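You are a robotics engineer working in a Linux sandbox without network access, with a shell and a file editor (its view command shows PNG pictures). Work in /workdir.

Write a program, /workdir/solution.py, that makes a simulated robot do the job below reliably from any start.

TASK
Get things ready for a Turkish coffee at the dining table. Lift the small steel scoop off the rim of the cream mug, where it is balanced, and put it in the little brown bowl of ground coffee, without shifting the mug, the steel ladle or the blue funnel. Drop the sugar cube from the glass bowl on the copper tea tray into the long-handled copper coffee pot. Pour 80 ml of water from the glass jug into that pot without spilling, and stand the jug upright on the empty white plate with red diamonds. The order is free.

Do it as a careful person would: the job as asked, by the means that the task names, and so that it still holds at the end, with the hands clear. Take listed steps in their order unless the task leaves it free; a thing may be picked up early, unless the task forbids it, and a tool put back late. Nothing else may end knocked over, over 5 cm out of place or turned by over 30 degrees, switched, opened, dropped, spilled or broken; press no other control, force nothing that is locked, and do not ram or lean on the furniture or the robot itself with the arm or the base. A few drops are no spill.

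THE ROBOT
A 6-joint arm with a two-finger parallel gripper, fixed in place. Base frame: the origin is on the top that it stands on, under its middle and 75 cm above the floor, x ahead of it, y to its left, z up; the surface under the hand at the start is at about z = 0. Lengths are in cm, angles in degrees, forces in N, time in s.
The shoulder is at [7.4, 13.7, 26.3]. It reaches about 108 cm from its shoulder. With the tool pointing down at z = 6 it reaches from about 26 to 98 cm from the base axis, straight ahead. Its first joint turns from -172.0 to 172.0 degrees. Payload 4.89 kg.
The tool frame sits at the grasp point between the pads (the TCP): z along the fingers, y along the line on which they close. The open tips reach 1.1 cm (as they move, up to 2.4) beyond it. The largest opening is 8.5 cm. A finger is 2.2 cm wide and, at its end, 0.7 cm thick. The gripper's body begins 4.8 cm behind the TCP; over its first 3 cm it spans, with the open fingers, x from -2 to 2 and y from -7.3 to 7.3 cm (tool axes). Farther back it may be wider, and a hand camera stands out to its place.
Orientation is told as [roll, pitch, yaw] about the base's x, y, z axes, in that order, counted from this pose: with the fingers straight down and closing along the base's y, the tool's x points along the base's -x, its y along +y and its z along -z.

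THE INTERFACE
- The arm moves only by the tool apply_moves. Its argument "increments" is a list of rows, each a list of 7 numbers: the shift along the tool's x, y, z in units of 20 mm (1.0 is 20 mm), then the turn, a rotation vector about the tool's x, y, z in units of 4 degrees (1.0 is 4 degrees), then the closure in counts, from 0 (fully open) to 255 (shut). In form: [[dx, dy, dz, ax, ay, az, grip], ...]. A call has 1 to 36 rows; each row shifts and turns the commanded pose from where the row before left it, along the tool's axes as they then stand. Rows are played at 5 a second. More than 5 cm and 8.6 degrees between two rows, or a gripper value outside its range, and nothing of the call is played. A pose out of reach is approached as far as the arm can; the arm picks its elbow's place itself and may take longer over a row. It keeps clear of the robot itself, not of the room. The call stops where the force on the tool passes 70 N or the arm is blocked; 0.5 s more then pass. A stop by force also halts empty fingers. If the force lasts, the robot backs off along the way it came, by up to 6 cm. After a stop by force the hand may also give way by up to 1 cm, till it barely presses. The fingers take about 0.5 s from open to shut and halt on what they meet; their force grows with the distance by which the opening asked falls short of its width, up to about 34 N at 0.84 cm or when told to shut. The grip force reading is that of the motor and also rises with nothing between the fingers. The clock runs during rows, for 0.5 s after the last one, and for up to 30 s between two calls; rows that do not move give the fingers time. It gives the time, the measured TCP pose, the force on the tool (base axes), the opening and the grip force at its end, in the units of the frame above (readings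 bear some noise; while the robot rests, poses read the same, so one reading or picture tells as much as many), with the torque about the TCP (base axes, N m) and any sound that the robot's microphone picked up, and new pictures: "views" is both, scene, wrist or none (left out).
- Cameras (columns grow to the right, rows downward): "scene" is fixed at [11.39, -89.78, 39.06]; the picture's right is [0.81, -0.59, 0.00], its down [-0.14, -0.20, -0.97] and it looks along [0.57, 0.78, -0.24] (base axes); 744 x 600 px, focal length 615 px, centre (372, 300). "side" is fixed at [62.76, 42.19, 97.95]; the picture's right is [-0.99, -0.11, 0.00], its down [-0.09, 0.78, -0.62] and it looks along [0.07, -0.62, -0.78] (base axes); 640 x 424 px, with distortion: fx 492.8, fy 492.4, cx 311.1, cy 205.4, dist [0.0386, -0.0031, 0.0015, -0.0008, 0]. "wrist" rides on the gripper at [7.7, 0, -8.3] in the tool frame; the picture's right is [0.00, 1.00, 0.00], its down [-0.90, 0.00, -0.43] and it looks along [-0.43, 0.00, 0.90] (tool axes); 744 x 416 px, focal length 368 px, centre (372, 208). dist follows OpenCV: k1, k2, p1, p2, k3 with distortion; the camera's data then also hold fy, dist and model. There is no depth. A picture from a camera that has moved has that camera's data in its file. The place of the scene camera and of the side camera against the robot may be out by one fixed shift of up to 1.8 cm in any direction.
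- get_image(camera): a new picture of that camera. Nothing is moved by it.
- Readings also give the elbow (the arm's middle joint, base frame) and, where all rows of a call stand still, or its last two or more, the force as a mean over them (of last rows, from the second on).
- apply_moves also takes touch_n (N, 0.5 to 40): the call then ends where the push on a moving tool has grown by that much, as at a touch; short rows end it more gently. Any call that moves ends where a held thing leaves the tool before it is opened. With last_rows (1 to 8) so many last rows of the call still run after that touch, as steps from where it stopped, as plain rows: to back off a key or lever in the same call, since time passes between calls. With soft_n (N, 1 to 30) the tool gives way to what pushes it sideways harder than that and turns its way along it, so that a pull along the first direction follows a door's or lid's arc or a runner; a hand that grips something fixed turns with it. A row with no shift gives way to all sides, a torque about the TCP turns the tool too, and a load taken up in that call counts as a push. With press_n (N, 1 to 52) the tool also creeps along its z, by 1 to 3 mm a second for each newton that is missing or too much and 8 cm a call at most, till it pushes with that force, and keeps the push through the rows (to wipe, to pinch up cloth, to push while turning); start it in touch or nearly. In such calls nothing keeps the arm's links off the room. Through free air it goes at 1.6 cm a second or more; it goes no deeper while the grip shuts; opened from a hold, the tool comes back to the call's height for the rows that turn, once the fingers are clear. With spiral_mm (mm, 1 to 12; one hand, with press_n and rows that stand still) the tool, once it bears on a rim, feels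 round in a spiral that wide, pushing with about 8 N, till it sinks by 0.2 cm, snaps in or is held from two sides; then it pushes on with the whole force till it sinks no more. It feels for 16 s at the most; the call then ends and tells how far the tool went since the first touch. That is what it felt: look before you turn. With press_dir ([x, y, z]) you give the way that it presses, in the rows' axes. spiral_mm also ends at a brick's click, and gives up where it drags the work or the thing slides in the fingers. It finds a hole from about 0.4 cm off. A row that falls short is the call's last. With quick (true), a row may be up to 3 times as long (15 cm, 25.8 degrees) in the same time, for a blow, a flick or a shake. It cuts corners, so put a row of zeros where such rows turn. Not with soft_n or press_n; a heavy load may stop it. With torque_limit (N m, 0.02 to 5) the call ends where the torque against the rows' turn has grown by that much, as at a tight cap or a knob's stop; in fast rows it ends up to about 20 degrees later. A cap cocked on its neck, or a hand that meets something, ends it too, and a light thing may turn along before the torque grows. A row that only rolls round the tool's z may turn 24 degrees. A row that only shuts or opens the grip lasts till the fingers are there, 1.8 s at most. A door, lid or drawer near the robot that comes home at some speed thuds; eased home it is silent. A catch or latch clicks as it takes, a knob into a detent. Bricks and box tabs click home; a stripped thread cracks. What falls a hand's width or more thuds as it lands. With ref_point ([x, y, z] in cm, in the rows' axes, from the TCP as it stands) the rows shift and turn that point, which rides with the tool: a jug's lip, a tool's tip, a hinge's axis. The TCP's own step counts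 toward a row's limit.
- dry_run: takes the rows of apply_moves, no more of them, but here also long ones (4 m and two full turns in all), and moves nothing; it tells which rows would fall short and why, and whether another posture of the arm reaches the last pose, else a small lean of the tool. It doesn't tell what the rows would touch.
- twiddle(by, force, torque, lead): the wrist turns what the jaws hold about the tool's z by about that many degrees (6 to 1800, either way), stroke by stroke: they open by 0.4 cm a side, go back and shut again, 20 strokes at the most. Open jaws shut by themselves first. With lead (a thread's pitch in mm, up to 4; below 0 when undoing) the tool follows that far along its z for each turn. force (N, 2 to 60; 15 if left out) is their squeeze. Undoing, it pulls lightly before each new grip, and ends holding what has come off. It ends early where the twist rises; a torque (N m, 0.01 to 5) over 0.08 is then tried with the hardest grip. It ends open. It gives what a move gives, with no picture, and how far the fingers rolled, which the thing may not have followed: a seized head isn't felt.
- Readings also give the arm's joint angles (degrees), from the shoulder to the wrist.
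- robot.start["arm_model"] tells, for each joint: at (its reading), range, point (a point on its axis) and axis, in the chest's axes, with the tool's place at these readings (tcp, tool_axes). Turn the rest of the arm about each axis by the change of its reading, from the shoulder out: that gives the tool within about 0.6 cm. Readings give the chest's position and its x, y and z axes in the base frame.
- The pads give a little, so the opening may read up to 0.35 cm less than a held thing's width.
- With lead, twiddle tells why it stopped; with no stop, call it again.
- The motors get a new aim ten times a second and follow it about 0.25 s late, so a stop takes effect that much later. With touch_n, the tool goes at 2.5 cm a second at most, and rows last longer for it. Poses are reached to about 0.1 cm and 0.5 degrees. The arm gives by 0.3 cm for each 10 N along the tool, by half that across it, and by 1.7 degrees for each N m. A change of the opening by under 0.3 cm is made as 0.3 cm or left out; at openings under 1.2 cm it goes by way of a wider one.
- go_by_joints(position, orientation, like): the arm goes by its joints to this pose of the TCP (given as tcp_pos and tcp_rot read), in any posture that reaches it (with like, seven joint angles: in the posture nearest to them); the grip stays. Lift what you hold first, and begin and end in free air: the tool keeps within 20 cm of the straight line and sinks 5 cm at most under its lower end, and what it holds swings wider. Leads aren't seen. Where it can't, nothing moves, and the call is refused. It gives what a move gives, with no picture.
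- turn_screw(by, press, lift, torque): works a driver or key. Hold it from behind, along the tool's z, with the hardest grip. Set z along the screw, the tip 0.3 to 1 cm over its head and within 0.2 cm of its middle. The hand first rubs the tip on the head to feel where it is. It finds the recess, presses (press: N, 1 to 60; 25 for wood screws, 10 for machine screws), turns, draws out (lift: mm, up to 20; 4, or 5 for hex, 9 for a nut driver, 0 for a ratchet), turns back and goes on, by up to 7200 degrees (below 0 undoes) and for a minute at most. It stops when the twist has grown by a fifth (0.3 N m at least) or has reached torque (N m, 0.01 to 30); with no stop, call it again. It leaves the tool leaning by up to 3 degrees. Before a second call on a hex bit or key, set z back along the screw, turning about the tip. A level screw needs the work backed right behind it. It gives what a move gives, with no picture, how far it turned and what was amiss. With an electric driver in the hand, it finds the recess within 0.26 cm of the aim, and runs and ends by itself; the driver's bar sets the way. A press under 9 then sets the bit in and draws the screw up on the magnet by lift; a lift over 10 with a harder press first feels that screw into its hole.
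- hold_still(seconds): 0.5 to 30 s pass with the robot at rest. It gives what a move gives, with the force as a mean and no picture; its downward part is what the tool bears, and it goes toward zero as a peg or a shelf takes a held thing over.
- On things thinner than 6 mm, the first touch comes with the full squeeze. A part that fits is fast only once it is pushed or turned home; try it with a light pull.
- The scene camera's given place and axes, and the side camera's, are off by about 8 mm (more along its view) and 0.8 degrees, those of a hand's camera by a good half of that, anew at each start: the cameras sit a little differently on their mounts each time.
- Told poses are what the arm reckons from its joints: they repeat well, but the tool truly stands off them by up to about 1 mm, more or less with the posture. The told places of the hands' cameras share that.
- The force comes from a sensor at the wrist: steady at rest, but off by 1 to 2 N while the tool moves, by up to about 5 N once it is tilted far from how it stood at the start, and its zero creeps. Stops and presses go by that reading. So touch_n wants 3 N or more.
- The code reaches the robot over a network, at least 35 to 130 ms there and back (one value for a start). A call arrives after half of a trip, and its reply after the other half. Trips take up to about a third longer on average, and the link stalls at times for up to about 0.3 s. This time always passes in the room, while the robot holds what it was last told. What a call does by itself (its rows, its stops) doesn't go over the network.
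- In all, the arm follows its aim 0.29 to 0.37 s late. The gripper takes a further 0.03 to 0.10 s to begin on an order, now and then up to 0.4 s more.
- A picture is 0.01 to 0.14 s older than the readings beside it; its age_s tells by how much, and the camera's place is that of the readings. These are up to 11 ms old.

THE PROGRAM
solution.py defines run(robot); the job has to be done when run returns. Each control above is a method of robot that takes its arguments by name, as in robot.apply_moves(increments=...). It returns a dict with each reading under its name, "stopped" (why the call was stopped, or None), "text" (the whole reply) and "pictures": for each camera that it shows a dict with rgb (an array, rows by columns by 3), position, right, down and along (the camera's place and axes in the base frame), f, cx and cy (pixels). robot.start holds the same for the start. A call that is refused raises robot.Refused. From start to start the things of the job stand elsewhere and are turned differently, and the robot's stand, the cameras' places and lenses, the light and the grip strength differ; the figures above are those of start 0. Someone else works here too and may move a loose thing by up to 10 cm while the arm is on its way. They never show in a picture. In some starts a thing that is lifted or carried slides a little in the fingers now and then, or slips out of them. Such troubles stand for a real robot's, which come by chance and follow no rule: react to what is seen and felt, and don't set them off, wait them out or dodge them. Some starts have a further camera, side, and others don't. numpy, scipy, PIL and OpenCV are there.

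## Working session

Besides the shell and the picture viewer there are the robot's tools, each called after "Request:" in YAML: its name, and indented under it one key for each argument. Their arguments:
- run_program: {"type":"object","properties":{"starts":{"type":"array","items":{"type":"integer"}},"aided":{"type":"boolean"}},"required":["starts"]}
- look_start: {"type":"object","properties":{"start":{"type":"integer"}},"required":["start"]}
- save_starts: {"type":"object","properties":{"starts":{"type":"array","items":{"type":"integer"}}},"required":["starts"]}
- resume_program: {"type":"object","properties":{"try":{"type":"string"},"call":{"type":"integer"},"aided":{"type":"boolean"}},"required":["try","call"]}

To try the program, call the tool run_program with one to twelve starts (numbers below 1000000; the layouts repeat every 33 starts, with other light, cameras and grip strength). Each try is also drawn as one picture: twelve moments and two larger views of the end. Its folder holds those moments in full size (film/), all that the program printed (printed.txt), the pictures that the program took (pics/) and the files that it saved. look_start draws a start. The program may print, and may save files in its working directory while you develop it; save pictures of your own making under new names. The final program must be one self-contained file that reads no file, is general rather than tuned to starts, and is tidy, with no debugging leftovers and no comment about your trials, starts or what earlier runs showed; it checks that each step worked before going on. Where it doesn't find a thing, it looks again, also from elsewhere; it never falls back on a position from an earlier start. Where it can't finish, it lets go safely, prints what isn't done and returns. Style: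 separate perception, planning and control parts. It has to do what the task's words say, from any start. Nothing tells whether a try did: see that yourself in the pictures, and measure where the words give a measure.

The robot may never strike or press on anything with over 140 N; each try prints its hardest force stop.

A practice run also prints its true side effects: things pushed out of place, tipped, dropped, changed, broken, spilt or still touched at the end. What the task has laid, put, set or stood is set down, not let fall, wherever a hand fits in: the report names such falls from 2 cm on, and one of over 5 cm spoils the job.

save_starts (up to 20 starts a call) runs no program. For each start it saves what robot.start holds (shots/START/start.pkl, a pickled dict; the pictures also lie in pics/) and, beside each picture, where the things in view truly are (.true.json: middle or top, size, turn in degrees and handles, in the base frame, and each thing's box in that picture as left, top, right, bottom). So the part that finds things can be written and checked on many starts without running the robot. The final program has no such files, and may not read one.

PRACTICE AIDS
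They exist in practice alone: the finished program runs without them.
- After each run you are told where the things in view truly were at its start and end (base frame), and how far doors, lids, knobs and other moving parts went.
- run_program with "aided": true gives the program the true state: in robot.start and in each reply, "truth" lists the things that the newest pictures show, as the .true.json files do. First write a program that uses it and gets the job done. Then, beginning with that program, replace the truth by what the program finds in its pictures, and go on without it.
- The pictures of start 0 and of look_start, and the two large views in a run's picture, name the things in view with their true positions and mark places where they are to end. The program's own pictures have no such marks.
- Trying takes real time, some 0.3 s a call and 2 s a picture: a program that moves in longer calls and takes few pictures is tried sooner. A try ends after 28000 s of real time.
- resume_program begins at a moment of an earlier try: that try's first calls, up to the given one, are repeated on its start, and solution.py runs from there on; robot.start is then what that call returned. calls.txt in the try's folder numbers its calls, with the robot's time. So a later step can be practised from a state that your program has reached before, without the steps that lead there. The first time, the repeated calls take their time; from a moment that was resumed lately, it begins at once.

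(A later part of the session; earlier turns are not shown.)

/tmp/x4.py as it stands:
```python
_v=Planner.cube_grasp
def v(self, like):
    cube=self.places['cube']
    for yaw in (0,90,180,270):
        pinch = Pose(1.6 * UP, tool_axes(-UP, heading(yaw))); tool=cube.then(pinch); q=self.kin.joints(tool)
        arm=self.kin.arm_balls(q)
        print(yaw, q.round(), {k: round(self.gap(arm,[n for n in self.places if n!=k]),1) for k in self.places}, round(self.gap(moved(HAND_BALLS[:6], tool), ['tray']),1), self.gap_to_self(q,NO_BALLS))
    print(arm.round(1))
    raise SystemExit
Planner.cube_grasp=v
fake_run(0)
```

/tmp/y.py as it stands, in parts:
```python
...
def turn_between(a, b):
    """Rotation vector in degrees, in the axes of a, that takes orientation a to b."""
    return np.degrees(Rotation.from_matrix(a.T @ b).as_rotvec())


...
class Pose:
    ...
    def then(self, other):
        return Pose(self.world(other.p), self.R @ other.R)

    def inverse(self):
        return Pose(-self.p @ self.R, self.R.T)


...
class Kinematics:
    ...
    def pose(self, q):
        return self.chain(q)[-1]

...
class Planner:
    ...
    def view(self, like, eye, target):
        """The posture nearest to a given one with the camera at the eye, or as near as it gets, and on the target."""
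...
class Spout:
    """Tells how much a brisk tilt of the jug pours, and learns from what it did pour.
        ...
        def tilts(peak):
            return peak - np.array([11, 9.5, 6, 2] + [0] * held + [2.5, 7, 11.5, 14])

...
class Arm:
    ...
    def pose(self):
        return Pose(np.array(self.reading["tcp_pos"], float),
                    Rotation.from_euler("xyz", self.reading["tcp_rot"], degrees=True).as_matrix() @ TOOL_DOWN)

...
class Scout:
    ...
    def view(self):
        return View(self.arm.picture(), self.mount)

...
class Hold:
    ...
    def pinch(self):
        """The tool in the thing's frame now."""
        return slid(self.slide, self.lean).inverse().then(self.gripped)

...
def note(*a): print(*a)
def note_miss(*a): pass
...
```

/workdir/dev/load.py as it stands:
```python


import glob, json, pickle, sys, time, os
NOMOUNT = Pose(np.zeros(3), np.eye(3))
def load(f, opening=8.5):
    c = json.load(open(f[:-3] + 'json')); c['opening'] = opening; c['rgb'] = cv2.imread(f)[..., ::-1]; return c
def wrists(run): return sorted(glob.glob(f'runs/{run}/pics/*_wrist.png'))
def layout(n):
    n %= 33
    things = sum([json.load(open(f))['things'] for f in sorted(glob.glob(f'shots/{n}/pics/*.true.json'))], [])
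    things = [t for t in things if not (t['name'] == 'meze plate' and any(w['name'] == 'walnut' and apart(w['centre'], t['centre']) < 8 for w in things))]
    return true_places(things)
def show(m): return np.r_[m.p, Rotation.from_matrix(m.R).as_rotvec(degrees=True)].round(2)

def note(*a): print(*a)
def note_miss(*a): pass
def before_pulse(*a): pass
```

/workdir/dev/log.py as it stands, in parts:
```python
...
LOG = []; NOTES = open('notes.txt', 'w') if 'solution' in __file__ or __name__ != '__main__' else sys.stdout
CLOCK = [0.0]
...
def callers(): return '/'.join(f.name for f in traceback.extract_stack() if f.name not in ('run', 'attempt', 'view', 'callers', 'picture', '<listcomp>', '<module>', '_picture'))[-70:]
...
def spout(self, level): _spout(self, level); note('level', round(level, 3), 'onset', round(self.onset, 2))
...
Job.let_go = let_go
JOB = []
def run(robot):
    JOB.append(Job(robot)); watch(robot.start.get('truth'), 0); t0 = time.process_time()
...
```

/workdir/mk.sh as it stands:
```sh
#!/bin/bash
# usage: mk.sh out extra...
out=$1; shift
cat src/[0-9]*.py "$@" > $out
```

```bash
cd /workdir; python3 - <<'E'
s=open('dev/log.py').read()
s=s.replace("JOB = []\n","""def note_miss(arm, poses):
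    CLOCK[0] = arm.reading['t']; d = np.linalg.norm(arm.pose.p - poses[-1].p); a = np.linalg.norm(turn_between(arm.pose.R, poses[-1].R))
    if arm.reading['stopped'] and 'touch' not in str(arm.reading['stopped']) or (not arm.reading['stopped'] and (d > 0.5 or a > 2)): note('miss', round(d, 2), round(a, 1), arm.reading['stopped'], arm.reading['tcp_pos'], callers()[-40:])
    if 'heard' in arm.reading['text'] or 'sound' in arm.reading['text']: note('SOUND', [l for l in arm.reading['text'].splitlines() if 'heard' in l or 'sound' in l])
def before_pulse(job):
    jug = job.arm.pose.then(job.hold.pinch.inverse()); view = job.scout.view(); t = [x for x in LOG[-1]['truth'] or [] if x['name'] == 'glass jug']
    note('before pulse: believed tilt', round(np.degrees(np.arccos(jug.R[2, 2])), 2), 'true', t and t[0]['tilt'], 'slide', round(job.hold.slide, 2), round(job.hold.lean, 1), 'tilts', job.spout.tilts.round(1).tolist(), 'onset', round(job.spout.onset, 2))
_learn = Spout.learn
def learn(self, poured):
    o = self.onset; _learn(self, poured); note('POURED', round(poured, 1), 'onset', round(o, 2), '-> was', round(self.onset - poured / self.ML_PER_DEGREE, 2))
Spout.learn = learn
JOB = []
""")
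open('dev/log.py','w').write(s)
E
echo 'for s in eval(sys.argv[1]): fake_run(s)' > /tmp/x4.py; ./mk.sh /tmp/y.py dev/truth.py dev/load.py dev/fake.py /tmp/x4.py; (python3 /tmp/y.py "[0,5,13]" | uniq > /tmp/o1 &  python3 /tmp/y.py "[25,31,2]" | uniq > /tmp/o2; wait); cat /tmp/o1 /tmp/o2; ./mk.sh solution.py dev/truth.py dev/log.py; python3 -m pyflakes solution.py
```

```text
0 All done, with 80 ml in the pot.
      34(0) 99(10) pitch 0 h 54 116(0) 155(1) 195(2)  []
5 All done, with 80 ml in the pot.
      31(1) 105(17) pitch -7 h 54 123(0) 162(1) 196(1)  []
13 All done, with 80 ml in the pot.
      31(1) 104(7) pitch 0 h 54 122(1) 161(1) 202(1)  []
25 All done, with 80 ml in the pot.
      26(0) 96(8) pitch 0 h 54 114(1) 153(1) 195(1)  []
31 All done, with 80 ml in the pot.
      30(1) 94(18) pitch -7 h -54 112(0) 151(1) 185(1)  []
2 All done, with 80 ml in the pot.
      33(1) 102(11) pitch 0 h 54 121(1) 161(1) 201(1)  []
python3.13: No module named pyflakes
```

Request:
run_program:
  starts: [6,8,10,11,12,14,38,40,46,56,60,62]
  aided: true

```text
start 6: the program ran to its end; ended at 800 s after 329 calls; force stops 0; side effects: spilled 97 ml or g; something was spilt; picture: runs/018_start6/film.png
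truly, at the start (base frame, cm): ladle middle [111.0, -27.0, 4.8], turned 90.0 degrees; funnel middle [122.0, -26.0, 6.7], turned 90.0 degrees; mug middle [101.0, -27.8, 5.2], turned -90.0 degrees; coffee scoop middle [101.0, -24.3, 9.9], turned 90.0 degrees; ground coffee bowl middle [79.6, -28.8, 1.5], turned -98.0 degrees; sugar cube middle [46.1, -39.4, 1.5], turned 4.0 degrees; copper coffee pot middle [71.5, -43.0, 5.3], turned 180.0 degrees; glass jug middle [78.5, 0.0, 8.5], turned -54.0 degrees; meze plate middle [57.0, -0.9, 1.3], turned -72.0 degrees; tea glass middle [53.0, -26.0, 5.6], turned 0.0 degrees; tea glass middle [41.0, -26.0, 5.6], turned 0.0 degrees; coffee mill crank middle [23.5, -31.0, 19.3], turned to -0.0 degrees (shut 0.0, open 360.0); tea saucer middle [53.0, -26.0, 1.5], turned 0.0 degrees; tea saucer middle [41.0, -26.0, 1.5], turned 0.0 degrees; hand coffee mill middle [23.5, -25.0, 8.5], turned 180.0 degrees; tea tray middle [47.0, -32.0, 1.0], turned 0.0 degrees
truly, at the end (base frame, cm): ladle middle [111.0, -27.0, 4.8], turned 90.0 degrees; funnel middle [122.0, -26.0, 6.7], turned 90.0 degrees; mug middle [101.0, -27.8, 5.2], turned -90.0 degrees; coffee scoop middle [78.4, -25.4, 2.5], turned 101.0 degrees; ground coffee bowl middle [79.6, -28.8, 1.5], turned -98.0 degrees; sugar cube middle [77.5, -42.7, 1.0], turned -116.0 degrees; copper coffee pot middle [71.5, -43.0, 5.3], turned -180.0 degrees; glass jug middle [58.1, -3.1, 9.7], turned -54.0 degrees; meze plate middle [57.0, -0.9, 1.3], turned -72.0 degrees; tea glass middle [53.0, -26.0, 5.6], turned 0.0 degrees; tea saucer middle [53.0, -26.0, 1.5], turned 0.0 degrees; tea spoon middle [55.5, -36.1, 0.6], turned 90.0 degrees; tea tray middle [47.0, -32.0, 1.0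], turned 0.0 degrees; sugar bowl middle [46.9, -38.7, 2.0], turned -1.0 degrees; tea glass middle [41.0, -26.0, 5.6], turned 0.0 degrees; tea saucer middle [41.0, -26.0, 1.5], turned 0.0 degrees
truly, parts that move: coffee mill crank turns from 0 (shut) to 360 (open) degrees: -0 at the start, -0 to -0 on the way, -0 at the end
Trouble: too little water has reached the pot
Trouble: the arm fell short of its aim
Trouble: the arm fell short of its aim
Trouble: the arm fell short of its aim
Trouble: the arm fell short of its aim
Not done: pour the water into the pot (the arm fell short of its aim)

start 8: the program ran to its end; ended at 796 s after 320 calls; force stops 0; side effects: spilled 137 ml or g; something was spilt; picture: runs/018_start8/film.png
truly, at the start (base frame, cm): ladle middle [111.0, -27.0, 4.8], turned 90.0 degrees; funnel middle [122.0, -26.0, 6.7], turned 90.0 degrees; mug middle [101.0, -27.8, 5.2], turned -90.0 degrees; coffee scoop middle [101.0, -24.3, 9.9], turned 90.0 degrees; ground coffee bowl middle [78.0, -28.5, 1.5], turned -8.0 degrees; sugar cube middle [46.1, -39.4, 1.5], turned 4.0 degrees; copper coffee pot middle [71.5, -43.0, 5.3], turned 180.0 degrees; glass jug middle [76.2, -6.7, 8.5], turned -10.0 degrees; meze plate middle [49.7, -3.2, 1.3], turned -50.0 degrees; tea glass middle [41.0, -26.0, 5.6], turned 0.0 degrees; coffee mill crank middle [23.5, -31.0, 19.3], turned to -0.0 degrees (shut 0.0, open 360.0); tea glass middle [53.0, -26.0, 5.6], turned 0.0 degrees
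truly, at the end (base frame, cm): ladle middle [111.0, -27.0, 4.8], turned 90.0 degrees; funnel middle [122.0, -26.0, 6.7], turned 90.0 degrees; mug middle [101.0, -27.8, 5.2], turned -90.0 degrees; coffee scoop middle [76.0, -25.4, 2.5], turned 116.0 degrees; ground coffee bowl middle [78.0, -28.5, 1.5], turned -8.0 degrees; sugar cube middle [76.6, -42.4, 1.0], turned -39.0 degrees; copper coffee pot middle [71.5, -43.0, 5.3], turned -180.0 degrees; glass jug middle [51.1, -1.3, 9.5], turned 56.0 degrees; meze plate middle [49.7, -3.2, 1.3], turned -50.0 degrees; tea glass middle [53.0, -26.0, 5.6], turned 0.0 degrees; tea saucer middle [53.0, -26.0, 1.5], turned 0.0 degrees; tea spoon middle [55.5, -36.1, 0.6], turned 90.0 degrees; tea tray middle [47.0, -32.0, 1.0], turned 0.0 degrees; sugar bowl middle [46.9, -38.7, 2.0], turned -1.0 degrees; tea glass middle [41.0, -26.0, 5.6], turned 0.0 degrees; tea saucer middle [41.0, -26.0, 1.5], turned 0.0 degrees
truly, parts that move: coffee mill crank turns from 0 (shut) to 360 (open) degrees: -0 at the start, -0 to -0 on the way, -0 at the end
Trouble: the jug has slid too far in the fingers
Trouble: the arm fell short of its aim
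Trouble: a move was refused: row 1 steps farther than a row can; nothing moved
Trouble: the arm fell short of its aim
Trouble: the arm fell short of its aim
Not done: pour the water into the pot (the arm fell short of its aim)

start 10: the program ran to its end; ended at 785 s after 329 calls; force stops 0; side effects: spilled 129 ml or g; something was spilt; picture: runs/018_start10/film.png
truly, at the start (base frame, cm): ladle middle [111.0, -27.0, 4.8], turned 90.0 degrees; funnel middle [122.0, -26.0, 6.7], turned 90.0 degrees; mug middle [101.0, -27.8, 5.2], turned -90.0 degrees; coffee scoop middle [101.0, -24.3, 9.9], turned 90.0 degrees; ground coffee bowl middle [76.1, -19.1, 1.5], turned -50.0 degrees; sugar cube middle [46.1, -39.4, 1.5], turned 4.0 degrees; copper coffee pot middle [71.5, -43.0, 5.3], turned 180.0 degrees; glass jug middle [75.2, 5.0, 8.5], turned -156.0 degrees; meze plate middle [49.5, -4.1, 1.3], turned -163.0 degrees
truly, at the end (base frame, cm): ladle middle [111.0, -27.0, 4.8], turned 90.0 degrees; funnel middle [122.0, -26.0, 6.7], turned 90.0 degrees; mug middle [101.0, -27.8, 5.2], turned -90.0 degrees; coffee scoop middle [74.0, -16.0, 2.5], turned 116.0 degrees; ground coffee bowl middle [76.1, -19.1, 1.5], turned -50.0 degrees; sugar cube middle [76.9, -42.1, 1.0], turned -46.0 degrees; copper coffee pot middle [71.5, -43.0, 5.3], turned -180.0 degrees; glass jug middle [50.6, -1.8, 9.7], turned 54.0 degrees; meze plate middle [49.5, -4.0, 1.3], turned -162.0 degrees; tea glass middle [53.0, -26.0, 5.6], turned 0.0 degrees; tea saucer middle [53.0, -26.0, 1.5], turned 0.0 degrees; tea spoon middle [55.5, -36.1, 0.6], turned 90.0 degrees; tea tray middle [47.0, -32.0, 1.0], turned 0.0 degrees; tea glass middle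 [41.0, -26.0, 5.6], turned 0.0 degrees; tea saucer middle [41.0, -26.0, 1.5], turned 0.0 degrees; sugar bowl middle [46.9, -38.6, 2.0], turned 0.0 degrees
truly, parts that move: coffee mill crank turns from 0 (shut) to 360 (open) degrees: -0 at the start, -0 to -0 on the way, -0 at the end
Trouble: the arm fell short of its aim
Trouble: a move was refused: row 1 steps farther than a row can; nothing moved
Trouble: the arm fell short of its aim
Trouble: the jug has slid too far in the fingers
Trouble: the arm fell short of its aim
Not done: pour the water into the pot (the arm fell short of its aim)

start 11: the program ran to its end; ended at 292 s after 112 calls; force stops 0; side effects: none; picture: runs/018_start11/film.png
truly, at the start (base frame, cm): ladle middle [111.0, -27.0, 4.8], turned 90.0 degrees; funnel middle [122.0, -26.0, 6.7], turned 90.0 degrees; mug middle [100.2, -28.8, 5.2], turned -79.0 degrees; coffee scoop middle [99.6, -25.3, 9.9], turned 101.0 degrees; ground coffee bowl middle [80.1, -20.5, 1.5], turned -116.0 degrees; sugar cube middle [46.1, -39.4, 1.5], turned 4.0 degrees; copper coffee pot middle [71.5, -43.0, 5.3], turned 180.0 degrees; glass jug middle [86.5, 5.5, 8.5], turned 1.0 degrees; meze plate middle [44.5, 5.1, 1.3], turned 50.0 degrees; tea glass middle [53.0, -26.0, 5.6], turned 0.0 degrees; tea glass middle [41.0, -26.0, 5.6], turned 0.0 degrees; tea saucer middle [53.0, -26.0, 1.5], turned 0.0 degrees; coffee mill crank middle [23.5, -31.0, 19.3], turned to -0.0 degrees (shut 0.0, open 360.0); tea spoon middle [55.5, -36.1, 0.6], turned 90.0 degrees; tea saucer middle [41.0, -26.0, 1.5], turned 0.0 degrees; tea tray middle [47.0, -32.0, 1.0], turned 0.0 degrees
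truly, at the end (base frame, cm): ladle middle [111.0, -27.0, 4.8], turned 90.0 degrees; funnel middle [122.0, -26.0, 6.7], turned 90.0 degrees; mug middle [100.2, -28.8, 5.2], turned -79.0 degrees; coffee scoop middle [78.1, -17.5, 2.5], turned 118.0 degrees; ground coffee bowl middle [80.1, -20.5, 1.5], turned -116.0 degrees; sugar cube middle [77.1, -42.7, 1.0], turned -12.0 degrees; copper coffee pot middle [71.5, -43.0, 5.3], turned -180.0 degrees; glass jug middle [45.9, 2.7, 9.5], turned -56.0 degrees; meze plate middle [44.5, 5.1, 1.3], turned 50.0 degrees; tea glass middle [53.0, -26.0, 5.6], turned 0.0 degrees; tea saucer middle [53.0, -26.0, 1.5], turned 0.0 degrees; tea spoon middle [55.5, -36.1, 0.6], turned 90.0 degrees; tea tray middle [47.0, -32.0, 1.0], turned 0.0 degrees; round baking tray middle [112.0, -27.0, 1.8], turned 0.0 degrees; tea glass middle [41.0, -26.0, 5.6], turned 0.0 degrees; sugar bowl middle [47.0, -38.7, 2.0], turned -1.0 degrees
truly, parts that move: coffee mill crank turns from 0 (shut) to 360 (open) degrees: -0 at the start, -0 to -0 on the way, -0 at the end
All done, with 173 ml in the pot.

start 12: the program crashed; ended at 134 s after 35 calls; force stops 0; side effects: water jug is still touched; picture: runs/018_start12/film.png
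truly, at the start (base frame, cm): ladle middle [111.0, -27.0, 4.8], turned 90.0 degrees; funnel middle [122.0, -26.0, 6.7], turned 90.0 degrees; mug middle [101.0, -27.8, 5.2], turned -90.0 degrees; coffee scoop middle [101.0, -24.3, 9.9], turned 90.0 degrees; ground coffee bowl middle [81.3, -25.4, 1.5], turned 98.0 degrees; sugar cube middle [46.1, -39.4, 1.5], turned 4.0 degrees; copper coffee pot middle [71.5, -43.0, 5.3], turned 180.0 degrees; glass jug middle [81.3, 1.6, 8.5], turned 94.0 degrees; meze plate middle [52.3, -4.9, 1.3], turned 91.0 degrees; coffee mill crank middle [23.5, -31.0, 19.3], turned to -0.0 degrees (shut 0.0, open 360.0); nutcracker lever middle [20.1, -65.0, 16.9], turned to -0.0 degrees (shut 0.0, open 60.0); hand coffee mill middle [23.5, -25.0, 8.5], turned 180.0 degrees; coffee cup middle [23.5, -23.5, 3.8], turned 90.0 degrees; tea spoon middle [38.5, -36.1, 0.6], turned 90.0 degrees; lever nutcracker middle [25.7, -65.0, 3.6], turned 0.0 degrees; tea glass middle [41.0, -26.0, 5.6], turned 0.0 degrees
truly, at the end (base frame, cm): ladle middle [111.0, -27.0, 4.8], turned 90.0 degrees; funnel middle [122.0, -26.0, 6.7], turned 90.0 degrees; mug middle [101.0, -27.8, 5.2], turned -90.0 degrees; coffee scoop middle [101.0, -24.3, 9.9], turned 90.0 degrees; ground coffee bowl middle [81.3, -25.4, 1.5], turned 98.0 degrees; sugar cube middle [46.1, -39.4, 1.5], turned 4.0 degrees; copper coffee pot middle [71.5, -43.0, 5.3], turned 180.0 degrees; glass jug middle [68.0, -51.5, 20.9], turned 114.0 degrees; meze plate middle [52.3, -4.9, 1.3], turned 91.0 degrees; walnut middle [52.8, -63.0, 2.6], turned 90.0 degrees; tea spoon middle [55.5, -36.1, 0.6], turned 90.0 degrees; walnut middle [50.0, -60.2, 2.6], turned -180.0 degrees;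 meze plate middle [50.0, -63.0, 1.3], turned 0.0 degrees; walnut middle [50.0, -65.8, 2.6], turned 0.0 degrees; walnut middle [47.2, -63.0, 2.6], turned -90.0 degrees; sugar bowl middle [47.0, -38.5, 2.0], turned 0.0 degrees
truly, parts that move: coffee mill crank turns from 0 (shut) to 360 (open) degrees: -0 at the start, -0 to -0 on the way, -0 at the end; nutcracker lever turns from 0 (shut) to 60 (open) degrees: -0 at the start, -0 to -0 on the way, -0 at the end
Traceback (most recent call last):
  File "solution.py", line 1573, in run
    JOB[0].run(); note('cpu', round(time.process_time() - t0))
    ~~~~~~~~~~^^
  File "solution.py", line 1264, in run
    undone = [f"{name} ({trouble})" for name, step in steps if (trouble := self.attempt(step))]
                                                                           ~~~~~~~~~~~~^^^^^^
  File "solution.py", line 1271, in attempt
    return step()
  File "solution.py", line 1400, in pour_water
    self.gauge_pot(self.arm.kin.joints(self.pouring(course, 0)))
    ~~~~~~~~~~~~~~^^^^^^^^^^^^^^^^^^^^^^^^^^^^^^^^^^^^^^^^^^^^^^
  File "solution.py", line 1420, in gauge_pot
    self.follow_jug(view)
    ~~~~~~~~~~~~~~~^^^^^^
  File "solution.py", line 1387, in follow_jug
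    slide = jug_slide(view, tool.then(hold.gripped.inverse()))
  File "solution.py", line 561, in jug_slide
    scores = [outline_scores([view], in_sight(view, rim, guess), guess.p[None], guess.R[None]) for guess in guesses]
              ~~~~~~~~~~~~~~^^^^^^^^^^^^^^^^^^^^^^^^^^^^^^^^^^^^^^^^^^^^^^^^^^^^^^^^^^^^^^^^^^
  File "solution.py", line 400, in outline_scores
    edges = view.sample(blurred(view.edges, blur) if blur else view.edges, points[:, :, 0]) @ [1, 1j]
            ~~~~~~~~~~~^^^^^^^^^^^^^^^^^^^^^^^^^^^^^^^^^^^^^^^^^^^^^^^^^^^^^^^^^^^^^^^^^^^^
  File "solution.py", line 194, in sample
    return cv2.remap(np.asarray(image, np.float32), at, None, cv2.INTER_LINEAR)
           ~~~~~~~~~^^^^^^^^^^^^^^^^^^^^^^^^^^^^^^^^^^^^^^^^^^^^^^^^^^^^^^^^^^^
cv2.error: OpenCV(4.12.0) /io/opencv/modules/imgproc/src/imgwarp.cpp:1703: error: (-215:Assertion failed) !_map1.empty() in function 'remap'

start 14: the program ran to its end; ended at 763 s after 331 calls; force stops 0; side effects: spilled 161 ml or g; something was spilt; picture: runs/018_start14/film.png
truly, at the start (base frame, cm): ladle middle [111.0, -27.0, 4.8], turned 90.0 degrees; funnel middle [122.0, -26.0, 6.7], turned 90.0 degrees; mug middle [98.9, -23.8, 5.2], turned -94.0 degrees; coffee scoop middle [99.1, -20.3, 9.9], turned 85.0 degrees; ground coffee bowl middle [71.7, -28.3, 1.5], turned 24.0 degrees; sugar cube middle [46.1, -39.4, 1.5], turned 4.0 degrees; copper coffee pot middle [71.5, -43.0, 5.3], turned 180.0 degrees; glass jug middle [80.2, 3.5, 8.5], turned 103.0 degrees; meze plate middle [59.0, 1.1, 1.3], turned 103.0 degrees; coffee mill crank middle [23.5, -31.0, 19.3], turned to -0.0 degrees (shut 0.0, open 360.0); tea glass middle [41.0, -26.0, 5.6], turned 0.0 degrees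; tea glass middle [53.0, -26.0, 5.6], turned 0.0 degrees; tea saucer middle [41.0, -26.0, 1.5], turned 0.0 degrees; hand coffee mill middle [23.5, -25.0, 8.5], turned 180.0 degrees; coffee cup middle [23.5, -23.5, 3.8], turned 90.0 degrees; tea saucer middle [53.0, -26.0, 1.5], turned 0.0 degrees
truly, at the end (base frame, cm): ladle middle [111.0, -27.0, 4.8], turned 90.0 degrees; funnel middle [122.0, -26.0, 6.7], turned 90.0 degrees; mug middle [98.9, -23.8, 5.2], turned -94.0 degrees; coffee scoop middle [75.1, -27.3, 2.5], turned 12.0 degrees; ground coffee bowl middle [71.7, -28.3, 1.5], turned 24.0 degrees; sugar cube middle [76.7, -42.5, 1.0], turned -32.0 degrees; copper coffee pot middle [71.5, -43.0, 5.3], turned -180.0 degrees; glass jug middle [60.4, 2.7, 9.5], turned 52.0 degrees; meze plate middle [59.0, 1.1, 1.3], turned 103.0 degrees; tea glass middle [53.0, -26.0, 5.6], turned 0.0 degrees; tea saucer middle [53.0, -26.0, 1.5], turned 0.0 degrees; tea spoon middle [55.5, -36.1, 0.6], turned 90.0 degrees; tea tray middle [47.0, -32.0, 1.0], turned 0.0 degrees; sugar bowl middle [47.0, -38.6, 2.0], turned 0.0 degrees; tea glass middle [41.0, -26.0, 5.6], turned 0.0 degrees; tea saucer middle [41.0, -26.0, 1.5], turned 0.0 degrees
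truly, parts that move: coffee mill crank turns from 0 (shut) to 360 (open) degrees: -0 at the start, -0 to -0 on the way, -0 at the end
Trouble: the arm fell short of its aim
Trouble: a move was refused: row 1 steps farther than a row can; nothing moved
Trouble: the arm fell short of its aim
Trouble: the arm fell short of its aim
Trouble: the arm fell short of its aim
Not done: pour the water into the pot (the arm fell short of its aim)

start 38: the program ran to its end; ended at 668 s after 287 calls; force stops 1, the hardest at 70 N; side effects: cezve was pushed out of place; picture: runs/018_start38/film.png
truly, at the start (base frame, cm): ladle middle [111.0, -27.0, 4.8], turned 90.0 degrees; funnel middle [122.0, -26.0, 6.7], turned 90.0 degrees; mug middle [99.9, -25.2, 5.2], turned 86.0 degrees; coffee scoop middle [99.7, -28.7, 9.9], turned -94.0 degrees; ground coffee bowl middle [80.7, -16.4, 1.5], turned 24.0 degrees; sugar cube middle [46.1, -39.4, 1.5], turned 4.0 degrees; copper coffee pot middle [71.5, -43.0, 5.3], turned 180.0 degrees; glass jug middle [86.1, 8.5, 8.5], turned 4.0 degrees; meze plate middle [58.6, 2.8, 1.3], turned -161.0 degrees
truly, at the end (base frame, cm): ladle middle [111.0, -27.0, 4.8], turned 90.0 degrees; funnel middle [122.0, -26.0, 6.7], turned 90.0 degrees; mug middle [99.9, -25.2, 5.2], turned 86.0 degrees; coffee scoop middle [76.5, -12.7, 2.5], turned -174.0 degrees; ground coffee bowl middle [80.1, -13.2, 1.5], turned 37.0 degrees; sugar cube middle [85.0, -19.3, 1.0], turned 6.0 degrees; copper coffee pot middle [79.6, -20.0, 5.3], turned -174.0 degrees; glass jug middle [60.2, 0.4, 9.5], turned -58.0 degrees; meze plate middle [58.6, 2.8, 1.3], turned -161.0 degrees; tea glass middle [53.0, -26.0, 5.6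], turned 0.0 degrees; tea saucer middle [53.0, -26.0, 1.5], turned 0.0 degrees; tea spoon middle [55.5, -36.1, 0.6], turned 90.0 degrees; tea tray middle [47.0, -32.0, 1.0], turned 0.0 degrees; tea glass middle [41.0, -26.0, 5.6], turned 0.0 degrees; tea saucer middle [41.0, -26.0, 1.5], turned 0.0 degrees; sugar bowl middle [46.9, -38.7, 2.0], turned 0.0 degrees
truly, parts that move: coffee mill crank turns from 0 (shut) to 360 (open) degrees: -0 at the start, -0 to -0 on the way, -0 at the end
Trouble: the arm fell short of its aim
Trouble: the pot can't be seen past the jug
Trouble: the pot can't be seen past the jug
Trouble: the pot can't be seen past the jug
Trouble: the pot can't be seen past the jug
Not done: pour the water into the pot (the pot can't be seen past the jug)

start 40: the program crashed; ended at 194 s after 56 calls; force stops 0; side effects: water jug is still touched; picture: runs/018_start40/film.png
truly, at the start (base frame, cm): ladle middle [111.0, -27.0, 4.8], turned 90.0 degrees; funnel middle [122.0, -26.0, 6.7], turned 90.0 degrees; mug middle [101.0, -27.8, 5.2], turned -90.0 degrees; coffee scoop middle [101.0, -24.3, 9.9], turned 90.0 degrees; ground coffee bowl middle [64.1, -10.7, 1.5], turned 11.0 degrees; sugar cube middle [46.1, -39.4, 1.5], turned 4.0 degrees; copper coffee pot middle [71.5, -43.0, 5.3], turned 180.0 degrees; glass jug middle [85.8, 2.6, 8.5], turned -86.0 degrees; meze plate middle [40.5, -3.9, 1.3], turned 148.0 degrees; nutcracker lever middle [20.1, -65.0, 16.9], turned to -0.0 degrees (shut 0.0, open 60.0); coffee mill crank middle [23.5, -31.0, 19.3], turned to -0.0 degrees (shut 0.0, open 360.0); lever nutcracker middle [25.7, -65.0, 3.6], turned 0.0 degrees; hand coffee mill middle [23.5,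 -25.0, 8.5], turned 180.0 degrees; tea spoon middle [38.5, -36.1, 0.6], turned 90.0 degrees; walnut middle [47.2, -63.0, 2.6], turned -90.0 degrees; walnut middle [50.0, -60.2, 2.6], turned -180.0 degrees
truly, at the end (base frame, cm): ladle middle [111.0, -27.0, 4.8], turned 90.0 degrees; funnel middle [122.0, -26.0, 6.7], turned 90.0 degrees; mug middle [101.0, -27.8, 5.2], turned -90.0 degrees; coffee scoop middle [101.0, -24.3, 9.9], turned 90.0 degrees; ground coffee bowl middle [64.1, -10.7, 1.5], turned 11.0 degrees; sugar cube middle [46.1, -39.4, 1.5], turned 4.0 degrees; copper coffee pot middle [71.5, -43.0, 5.3], turned 180.0 degrees; glass jug middle [68.1, -51.6, 20.7], turned 114.0 degrees; meze plate middle [40.5, -3.9, 1.3], turned 148.0 degrees; walnut middle [52.8, -63.0, 2.6], turned 90.0 degrees; walnut middle [50.0, -60.2, 2.6], turned -180.0 degrees; tea spoon middle [55.5, -36.1, 0.6], turned 90.0 degrees; meze plate middle [50.0, -63.0, 1.3], turned 0.0 degrees; walnut middle [50.0, -65.8, 2.6], turned 0.0 degrees; walnut middle [47.2, -63.0, 2.6], turned -90.0 degrees; sugar bowl middle [47.0, -38.5, 2.0], turned 0.0 degrees
truly, parts that move: nutcracker lever turns from 0 (shut) to 60 (open) degrees: -0 at the start, -0 to -0 on the way, -0 at the end; coffee mill crank turns from 0 (shut) to 360 (open) degrees: -0 at the start, -0 to -0 on the way, -0 at the end
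Trouble: stopped in row 7: the held thing left the tool; the commanded pose is now the measured one
Traceback (most recent call last):
  File "solution.py", line 1573, in run
    JOB[0].run(); note('cpu', round(time.process_time() - t0))
    ~~~~~~~~~~^^
  File "solution.py", line 1264, in run
    undone = [f"{name} ({trouble})" for name, step in steps if (trouble := self.attempt(step))]
                                                                           ~~~~~~~~~~~~^^^^^^
  File "solution.py", line 1271, in attempt
    return step()
  File "solution.py", line 1400, in pour_water
    self.gauge_pot(self.arm.kin.joints(self.pouring(course, 0)))
    ~~~~~~~~~~~~~~^^^^^^^^^^^^^^^^^^^^^^^^^^^^^^^^^^^^^^^^^^^^^^
  File "solution.py", line 1420, in gauge_pot
    self.follow_jug(view)
    ~~~~~~~~~~~~~~~^^^^^^
  File "solution.py", line 1387, in follow_jug
    slide = jug_slide(view, tool.then(hold.gripped.inverse()))
  File "solution.py", line 561, in jug_slide
    scores = [outline_scores([view], in_sight(view, rim, guess), guess.p[None], guess.R[None]) for guess in guesses]
              ~~~~~~~~~~~~~~^^^^^^^^^^^^^^^^^^^^^^^^^^^^^^^^^^^^^^^^^^^^^^^^^^^^^^^^^^^^^^^^^^
  File "solution.py", line 400, in outline_scores
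    edges = view.sample(blurred(view.edges, blur) if blur else view.edges, points[:, :, 0]) @ [1, 1j]
            ~~~~~~~~~~~^^^^^^^^^^^^^^^^^^^^^^^^^^^^^^^^^^^^^^^^^^^^^^^^^^^^^^^^^^^^^^^^^^^^
  File "solution.py", line 194, in sample
    return cv2.remap(np.asarray(image, np.float32), at, None, cv2.INTER_LINEAR)
           ~~~~~~~~~^^^^^^^^^^^^^^^^^^^^^^^^^^^^^^^^^^^^^^^^^^^^^^^^^^^^^^^^^^^
cv2.error: OpenCV(4.12.0) /io/opencv/modules/imgproc/src/imgwarp.cpp:1703: error: (-215:Assertion failed) !_map1.empty() in function 'remap'

start 46: the program ran to its end; ended at 806 s after 328 calls; force stops 0; side effects: spilled 233 ml or g; something was spilt; picture: runs/018_start46/film.png
truly, at the start (base frame, cm): ladle middle [111.0, -27.0, 4.8], turned 90.0 degrees; funnel middle [122.0, -26.0, 6.7], turned 90.0 degrees; mug middle [101.0, -27.8, 5.2], turned -90.0 degrees; coffee scoop middle [101.0, -24.3, 9.9], turned 90.0 degrees; ground coffee bowl middle [81.6, -21.8, 1.5], turned 176.0 degrees; sugar cube middle [46.1, -39.4, 1.5], turned 4.0 degrees; copper coffee pot middle [71.5, -43.0, 5.3], turned 180.0 degrees; glass jug middle [85.9, 2.1, 8.5], turned 33.0 degrees; meze plate middle [33.9, -6.7, 1.3], turned 178.0 degrees; tea glass middle [53.0, -26.0, 5.6], turned 0.0 degrees; tea glass middle [41.0, -26.0, 5.6], turned 0.0 degrees; coffee mill crank middle [23.5, -31.0, 19.3], turned to -0.0 degrees (shut 0.0, open 360.0); tea saucer middle [53.0, -26.0, 1.5], turned 0.0 degrees; tea saucer middle [41.0, -26.0, 1.5], turned 0.0 degrees
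truly, at the end (base frame, cm): ladle middle [111.0, -27.0, 4.8], turned 90.0 degrees; funnel middle [122.0, -26.0, 6.7], turned 90.0 degrees; mug middle [101.0, -27.8, 5.2], turned -90.0 degrees; coffee scoop middle [79.5, -18.9, 2.5], turned 117.0 degrees; ground coffee bowl middle [81.6, -21.8, 1.5], turned 176.0 degrees; sugar cube middle [77.1, -42.8, 1.0], turned -51.0 degrees; copper coffee pot middle [71.5, -43.1, 5.3], turned -180.0 degrees; glass jug middle [35.9, -5.5, 9.5], turned 39.0 degrees; meze plate middle [33.9, -6.7, 1.3], turned 177.0 degrees; tea glass middle [53.0, -26.0, 5.6], turned 0.0 degrees; tea saucer middle [53.0, -26.0, 1.5], turned 0.0 degrees; tea spoon middle [55.5, -36.1, 0.6], turned 90.0 degrees; round baking tray middle [112.0, -27.0, 1.8], turned 0.0 degrees; tea tray middle [47.0, -32.0, 1.0], turned 0.0 degrees; tea glass middle [41.0, -26.0, 5.6], turned 0.0 degrees; sugar bowl middle [46.9, -38.6, 2.0], turned 0.0 degrees
truly, parts that move: coffee mill crank turns from 0 (shut) to 360 (open) degrees: -0 at the start, -0 to -0 on the way, -0 at the end
Trouble: too little water has reached the pot
Trouble: the arm fell short of its aim
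Trouble: a move was refused: row 1 steps farther than a row can; nothing moved
Trouble: the arm fell short of its aim
Trouble: the arm fell short of its aim
Not done: pour the water into the pot (the arm fell short of its aim)

start 56: the program ran to its end; ended at 601 s after 294 calls; force stops 0; side effects: none; picture: runs/018_start56/film.png
truly, at the start (base frame, cm): ladle middle [22.6, -31.1, 4.8], turned -45.0 degrees; funnel middle [15.6, -39.6, 6.7], turned -45.0 degrees; mug middle [33.0, -24.2, 5.2], turned 131.0 degrees; coffee scoop middle [35.3, -26.8, 9.9], turned -50.0 degrees; ground coffee bowl middle [60.0, -32.1, 1.5], turned 69.0 degrees; sugar cube middle [59.8, 23.5, 1.5], turned -131.0 degrees; copper coffee pot middle [39.3, 8.2, 5.3], turned 45.0 degrees; glass jug middle [67.5, -15.0, 8.5], turned 5.0 degrees; meze plate middle [90.5, -2.5, 1.3], turned 97.0 degrees; walnut middle [38.3, 35.5, 2.6], turned -45.0 degrees; walnut middle [42.3, 35.5, 2.6], turned 45.0 degrees; walnut middle [38.3, 39.5, 2.6], turned -135.0 degrees; walnut middle [42.3, 39.5, 2.6], turned 135.0 degrees; meze plate middle [40.3, 37.5, 1.3], turned -135.0 degrees; sugar bowl middle [59.8, 22.3, 2.0], turned -135.0 degrees; tea spoon middle [55.4, 14.6, 0.6], turned -45.0 degrees
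truly, at the end (base frame, cm): ladle middle [22.6, -31.1, 4.8], turned -45.0 degrees; funnel middle [15.6, -39.6, 6.7], turned -45.0 degrees; mug middle [33.0, -24.2, 5.2], turned 131.0 degrees; coffee scoop middle [63.5, -32.0, 2.5], turned 0.0 degrees; ground coffee bowl middle [60.0, -32.1, 1.5], turned 69.0 degrees; sugar cube middle [35.5, 4.5, 1.0], turned -158.0 degrees; copper coffee pot middle [39.3, 8.2, 5.3], turned 45.0 degrees; glass jug middle [91.5, -0.3, 9.5], turned 72.0 degrees; meze plate middle [90.6, -2.6, 1.3], turned 96.0 degrees; tea glass middle [64.3, 9.2, 5.6], turned -135.0 degrees; tea saucer middle [64.3, 9.2, 1.5], turned -135.0 degrees; round baking tray middle [21.9, -31.8, 1.8], turned -135.0 degrees
truly, parts that move: coffee mill crank turns from 0 (shut) to 360 (open) degrees: -0 at the start, -0 to -0 on the way, -0 at the end; nutcracker lever turns from 0 (shut) to 60 (open) degrees: -0 at the start, -0 to -0 on the way, -0 at the end
Trouble: the pot can't be seen past the jug
Trouble: the pot can't be seen past the jug
Trouble: the pot can't be seen past the jug
Trouble: the pot can't be seen past the jug
Trouble: the pot can't be seen past the jug
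Not done: pour the water into the pot (the pot can't be seen past the jug)

start 60: the program ran to its end; ended at 623 s after 292 calls; force stops 0; side effects: none; picture: runs/018_start60/film.png
truly, at the start (base frame, cm): ladle middle [22.6, -31.1, 4.8], turned -45.0 degrees; funnel middle [15.6, -39.6, 6.7], turned -45.0 degrees; mug middle [29.1, -23.5, 5.2], turned 135.0 degrees; coffee scoop middle [31.6, -25.9, 9.9], turned -45.0 degrees; ground coffee bowl middle [54.4, -18.4, 1.5], turned -69.0 degrees; sugar cube middle [59.8, 23.5, 1.5], turned -131.0 degrees; copper coffee pot middle [39.3, 8.2, 5.3], turned 45.0 degrees; glass jug middle [74.0, -30.0, 8.5], turned -130.0 degrees; meze plate middle [98.2, 0.8, 1.3], turned -10.0 degrees
truly, at the end (base frame, cm): ladle middle [22.6, -31.1, 4.8], turned -45.0 degrees; funnel middle [15.6, -39.6, 6.7], turned -45.0 degrees; mug middle [29.1, -23.5, 5.2], turned 135.0 degrees; coffee scoop middle [57.9, -17.6, 2.5], turned 15.0 degrees; ground coffee bowl middle [54.4, -18.4, 1.5], turned -69.0 degrees; sugar cube middle [35.4, 4.3, 1.0], turned 173.0 degrees; copper coffee pot middle [39.3, 8.2, 5.3], turned 45.0 degrees; glass jug middle [96.1, -0.9, 9.5], turned -137.0 degrees; meze plate middle [98.2, 0.8, 1.3], turned -10.0 degrees; tea glass middle [64.3, 9.2, 5.6], turned -135.0 degrees; tea saucer middle [64.3, 9.2, 1.5], turned -135.0 degrees; tea spoon middle [55.4, 14.6, 0.6], turned -45.0 degrees; tea tray middle [64.3, 17.7, 1.0], turned -135.0 degrees; tea glass middle [72.8, 17.7, 5.6], turned -135.0 degrees; tea saucer middle [72.8, 17.7, 1.5], turned -135.0 degrees; sugar bowl middle [60.0, 22.5, 2.0], turned -132.0 degrees
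truly, parts that move: coffee mill crank turns from 0 (shut) to 360 (open) degrees: -0 at the start, -0 to -0 on the way, -0 at the end; nutcracker lever turns from 0 (shut) to 60 (open) degrees: -0 at the start, -0 to -0 on the way, -0 at the end
Trouble: the pot can't be seen past the jug
Trouble: the pot can't be seen past the jug
Trouble: the pot can't be seen past the jug
Trouble: the pot can't be seen past the jug
Trouble: the pot can't be seen past the jug
Not done: pour the water into the pot (the pot can't be seen past the jug)

start 62: the program crashed; ended at 116 s after 42 calls; force stops 0; side effects: water jug is still touched; picture: runs/018_start62/film.png
truly, at the start (base frame, cm): ladle middle [29.7, -24.0, 4.8], turned -45.0 degrees; funnel middle [22.6, -32.5, 6.7], turned -45.0 degrees; mug middle [35.2, -15.0, 5.2], turned -48.0 degrees; coffee scoop middle [32.9, -12.4, 9.9], turned 132.0 degrees; ground coffee bowl middle [45.8, -4.0, 1.5], turned 8.0 degrees; sugar cube middle [66.8, 30.6, 1.5], turned -131.0 degrees; copper coffee pot middle [46.3, 15.2, 5.3], turned 45.0 degrees; glass jug middle [63.2, -14.2, 8.5], turned -135.0 degrees; meze plate middle [102.3, 13.5, 1.3], turned 63.0 degrees; round baking tray middle [29.0, -24.7, 1.8], turned -135.0 degrees
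truly, at the end (base frame, cm): ladle middle [29.7, -24.0, 4.8], turned -45.0 degrees; funnel middle [22.6, -32.5, 6.7], turned -45.0 degrees; mug middle [35.2, -15.0, 5.2], turned -48.0 degrees; coffee scoop middle [32.9, -12.4, 9.9], turned 132.0 degrees; ground coffee bowl middle [45.8, -4.0, 1.5], turned 8.0 degrees; sugar cube middle [66.8, 30.6, 1.5], turned -131.0 degrees; copper coffee pot middle [46.3, 15.2, 5.3], turned 45.0 degrees; glass jug middle [47.4, 0.1, 21.4], turned -175.0 degrees; meze plate middle [102.3, 13.5, 1.3], turned 63.0 degrees; tea glass middle [71.4, 16.3, 5.6], turned -135.0 degrees; tea spoon middle [62.5, 21.6, 0.6], turned -45.0 degrees; tea saucer middle [71.4, 16.3, 1.5], turned -135.0 degrees; sugar bowl middle [66.8, 29.4, 2.0], turned -135.0 degrees; tea tray middle [71.4, 24.8, 1.0], turned -135.0 degrees; round baking tray middle [29.0, -24.7, 1.8], turned -135.0 degrees; tea glass middle [79.9, 24.8, 5.6], turned -135.0 degrees
truly, parts that move: coffee mill crank turns from 0 (shut) to 360 (open) degrees: -0 at the start, -0 to -0 on the way, -0 at the end
Traceback (most recent call last):
  File "solution.py", line 1573, in run
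    JOB[0].run(); note('cpu', round(time.process_time() - t0))
    ~~~~~~~~~~^^
  File "solution.py", line 1264, in run
    undone = [f"{name} ({trouble})" for name, step in steps if (trouble := self.attempt(step))]
                                                                           ~~~~~~~~~~~~^^^^^^
  File "solution.py", line 1271, in attempt
    return step()
  File "solution.py", line 1400, in pour_water
    self.gauge_pot(self.arm.kin.joints(self.pouring(course, 0)))
    ~~~~~~~~~~~~~~^^^^^^^^^^^^^^^^^^^^^^^^^^^^^^^^^^^^^^^^^^^^^^
  File "solution.py", line 1420, in gauge_pot
    self.follow_jug(view)
    ~~~~~~~~~~~~~~~^^^^^^
  File "solution.py", line 1387, in follow_jug
    slide = jug_slide(view, tool.then(hold.gripped.inverse()))
  File "solution.py", line 561, in jug_slide
    scores = [outline_scores([view], in_sight(view, rim, guess), guess.p[None], guess.R[None]) for guess in guesses]
              ~~~~~~~~~~~~~~^^^^^^^^^^^^^^^^^^^^^^^^^^^^^^^^^^^^^^^^^^^^^^^^^^^^^^^^^^^^^^^^^^
  File "solution.py", line 400, in outline_scores
    edges = view.sample(blurred(view.edges, blur) if blur else view.edges, points[:, :, 0]) @ [1, 1j]
            ~~~~~~~~~~~^^^^^^^^^^^^^^^^^^^^^^^^^^^^^^^^^^^^^^^^^^^^^^^^^^^^^^^^^^^^^^^^^^^^
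  File "solution.py", line 194, in sample
    return cv2.remap(np.asarray(image, np.float32), at, None, cv2.INTER_LINEAR)
           ~~~~~~~~~^^^^^^^^^^^^^^^^^^^^^^^^^^^^^^^^^^^^^^^^^^^^^^^^^^^^^^^^^^^
cv2.error: OpenCV(4.12.0) /io/opencv/modules/imgproc/src/imgwarp.cpp:1703: error: (-215:Assertion failed) !_map1.empty() in function 'remap'
```

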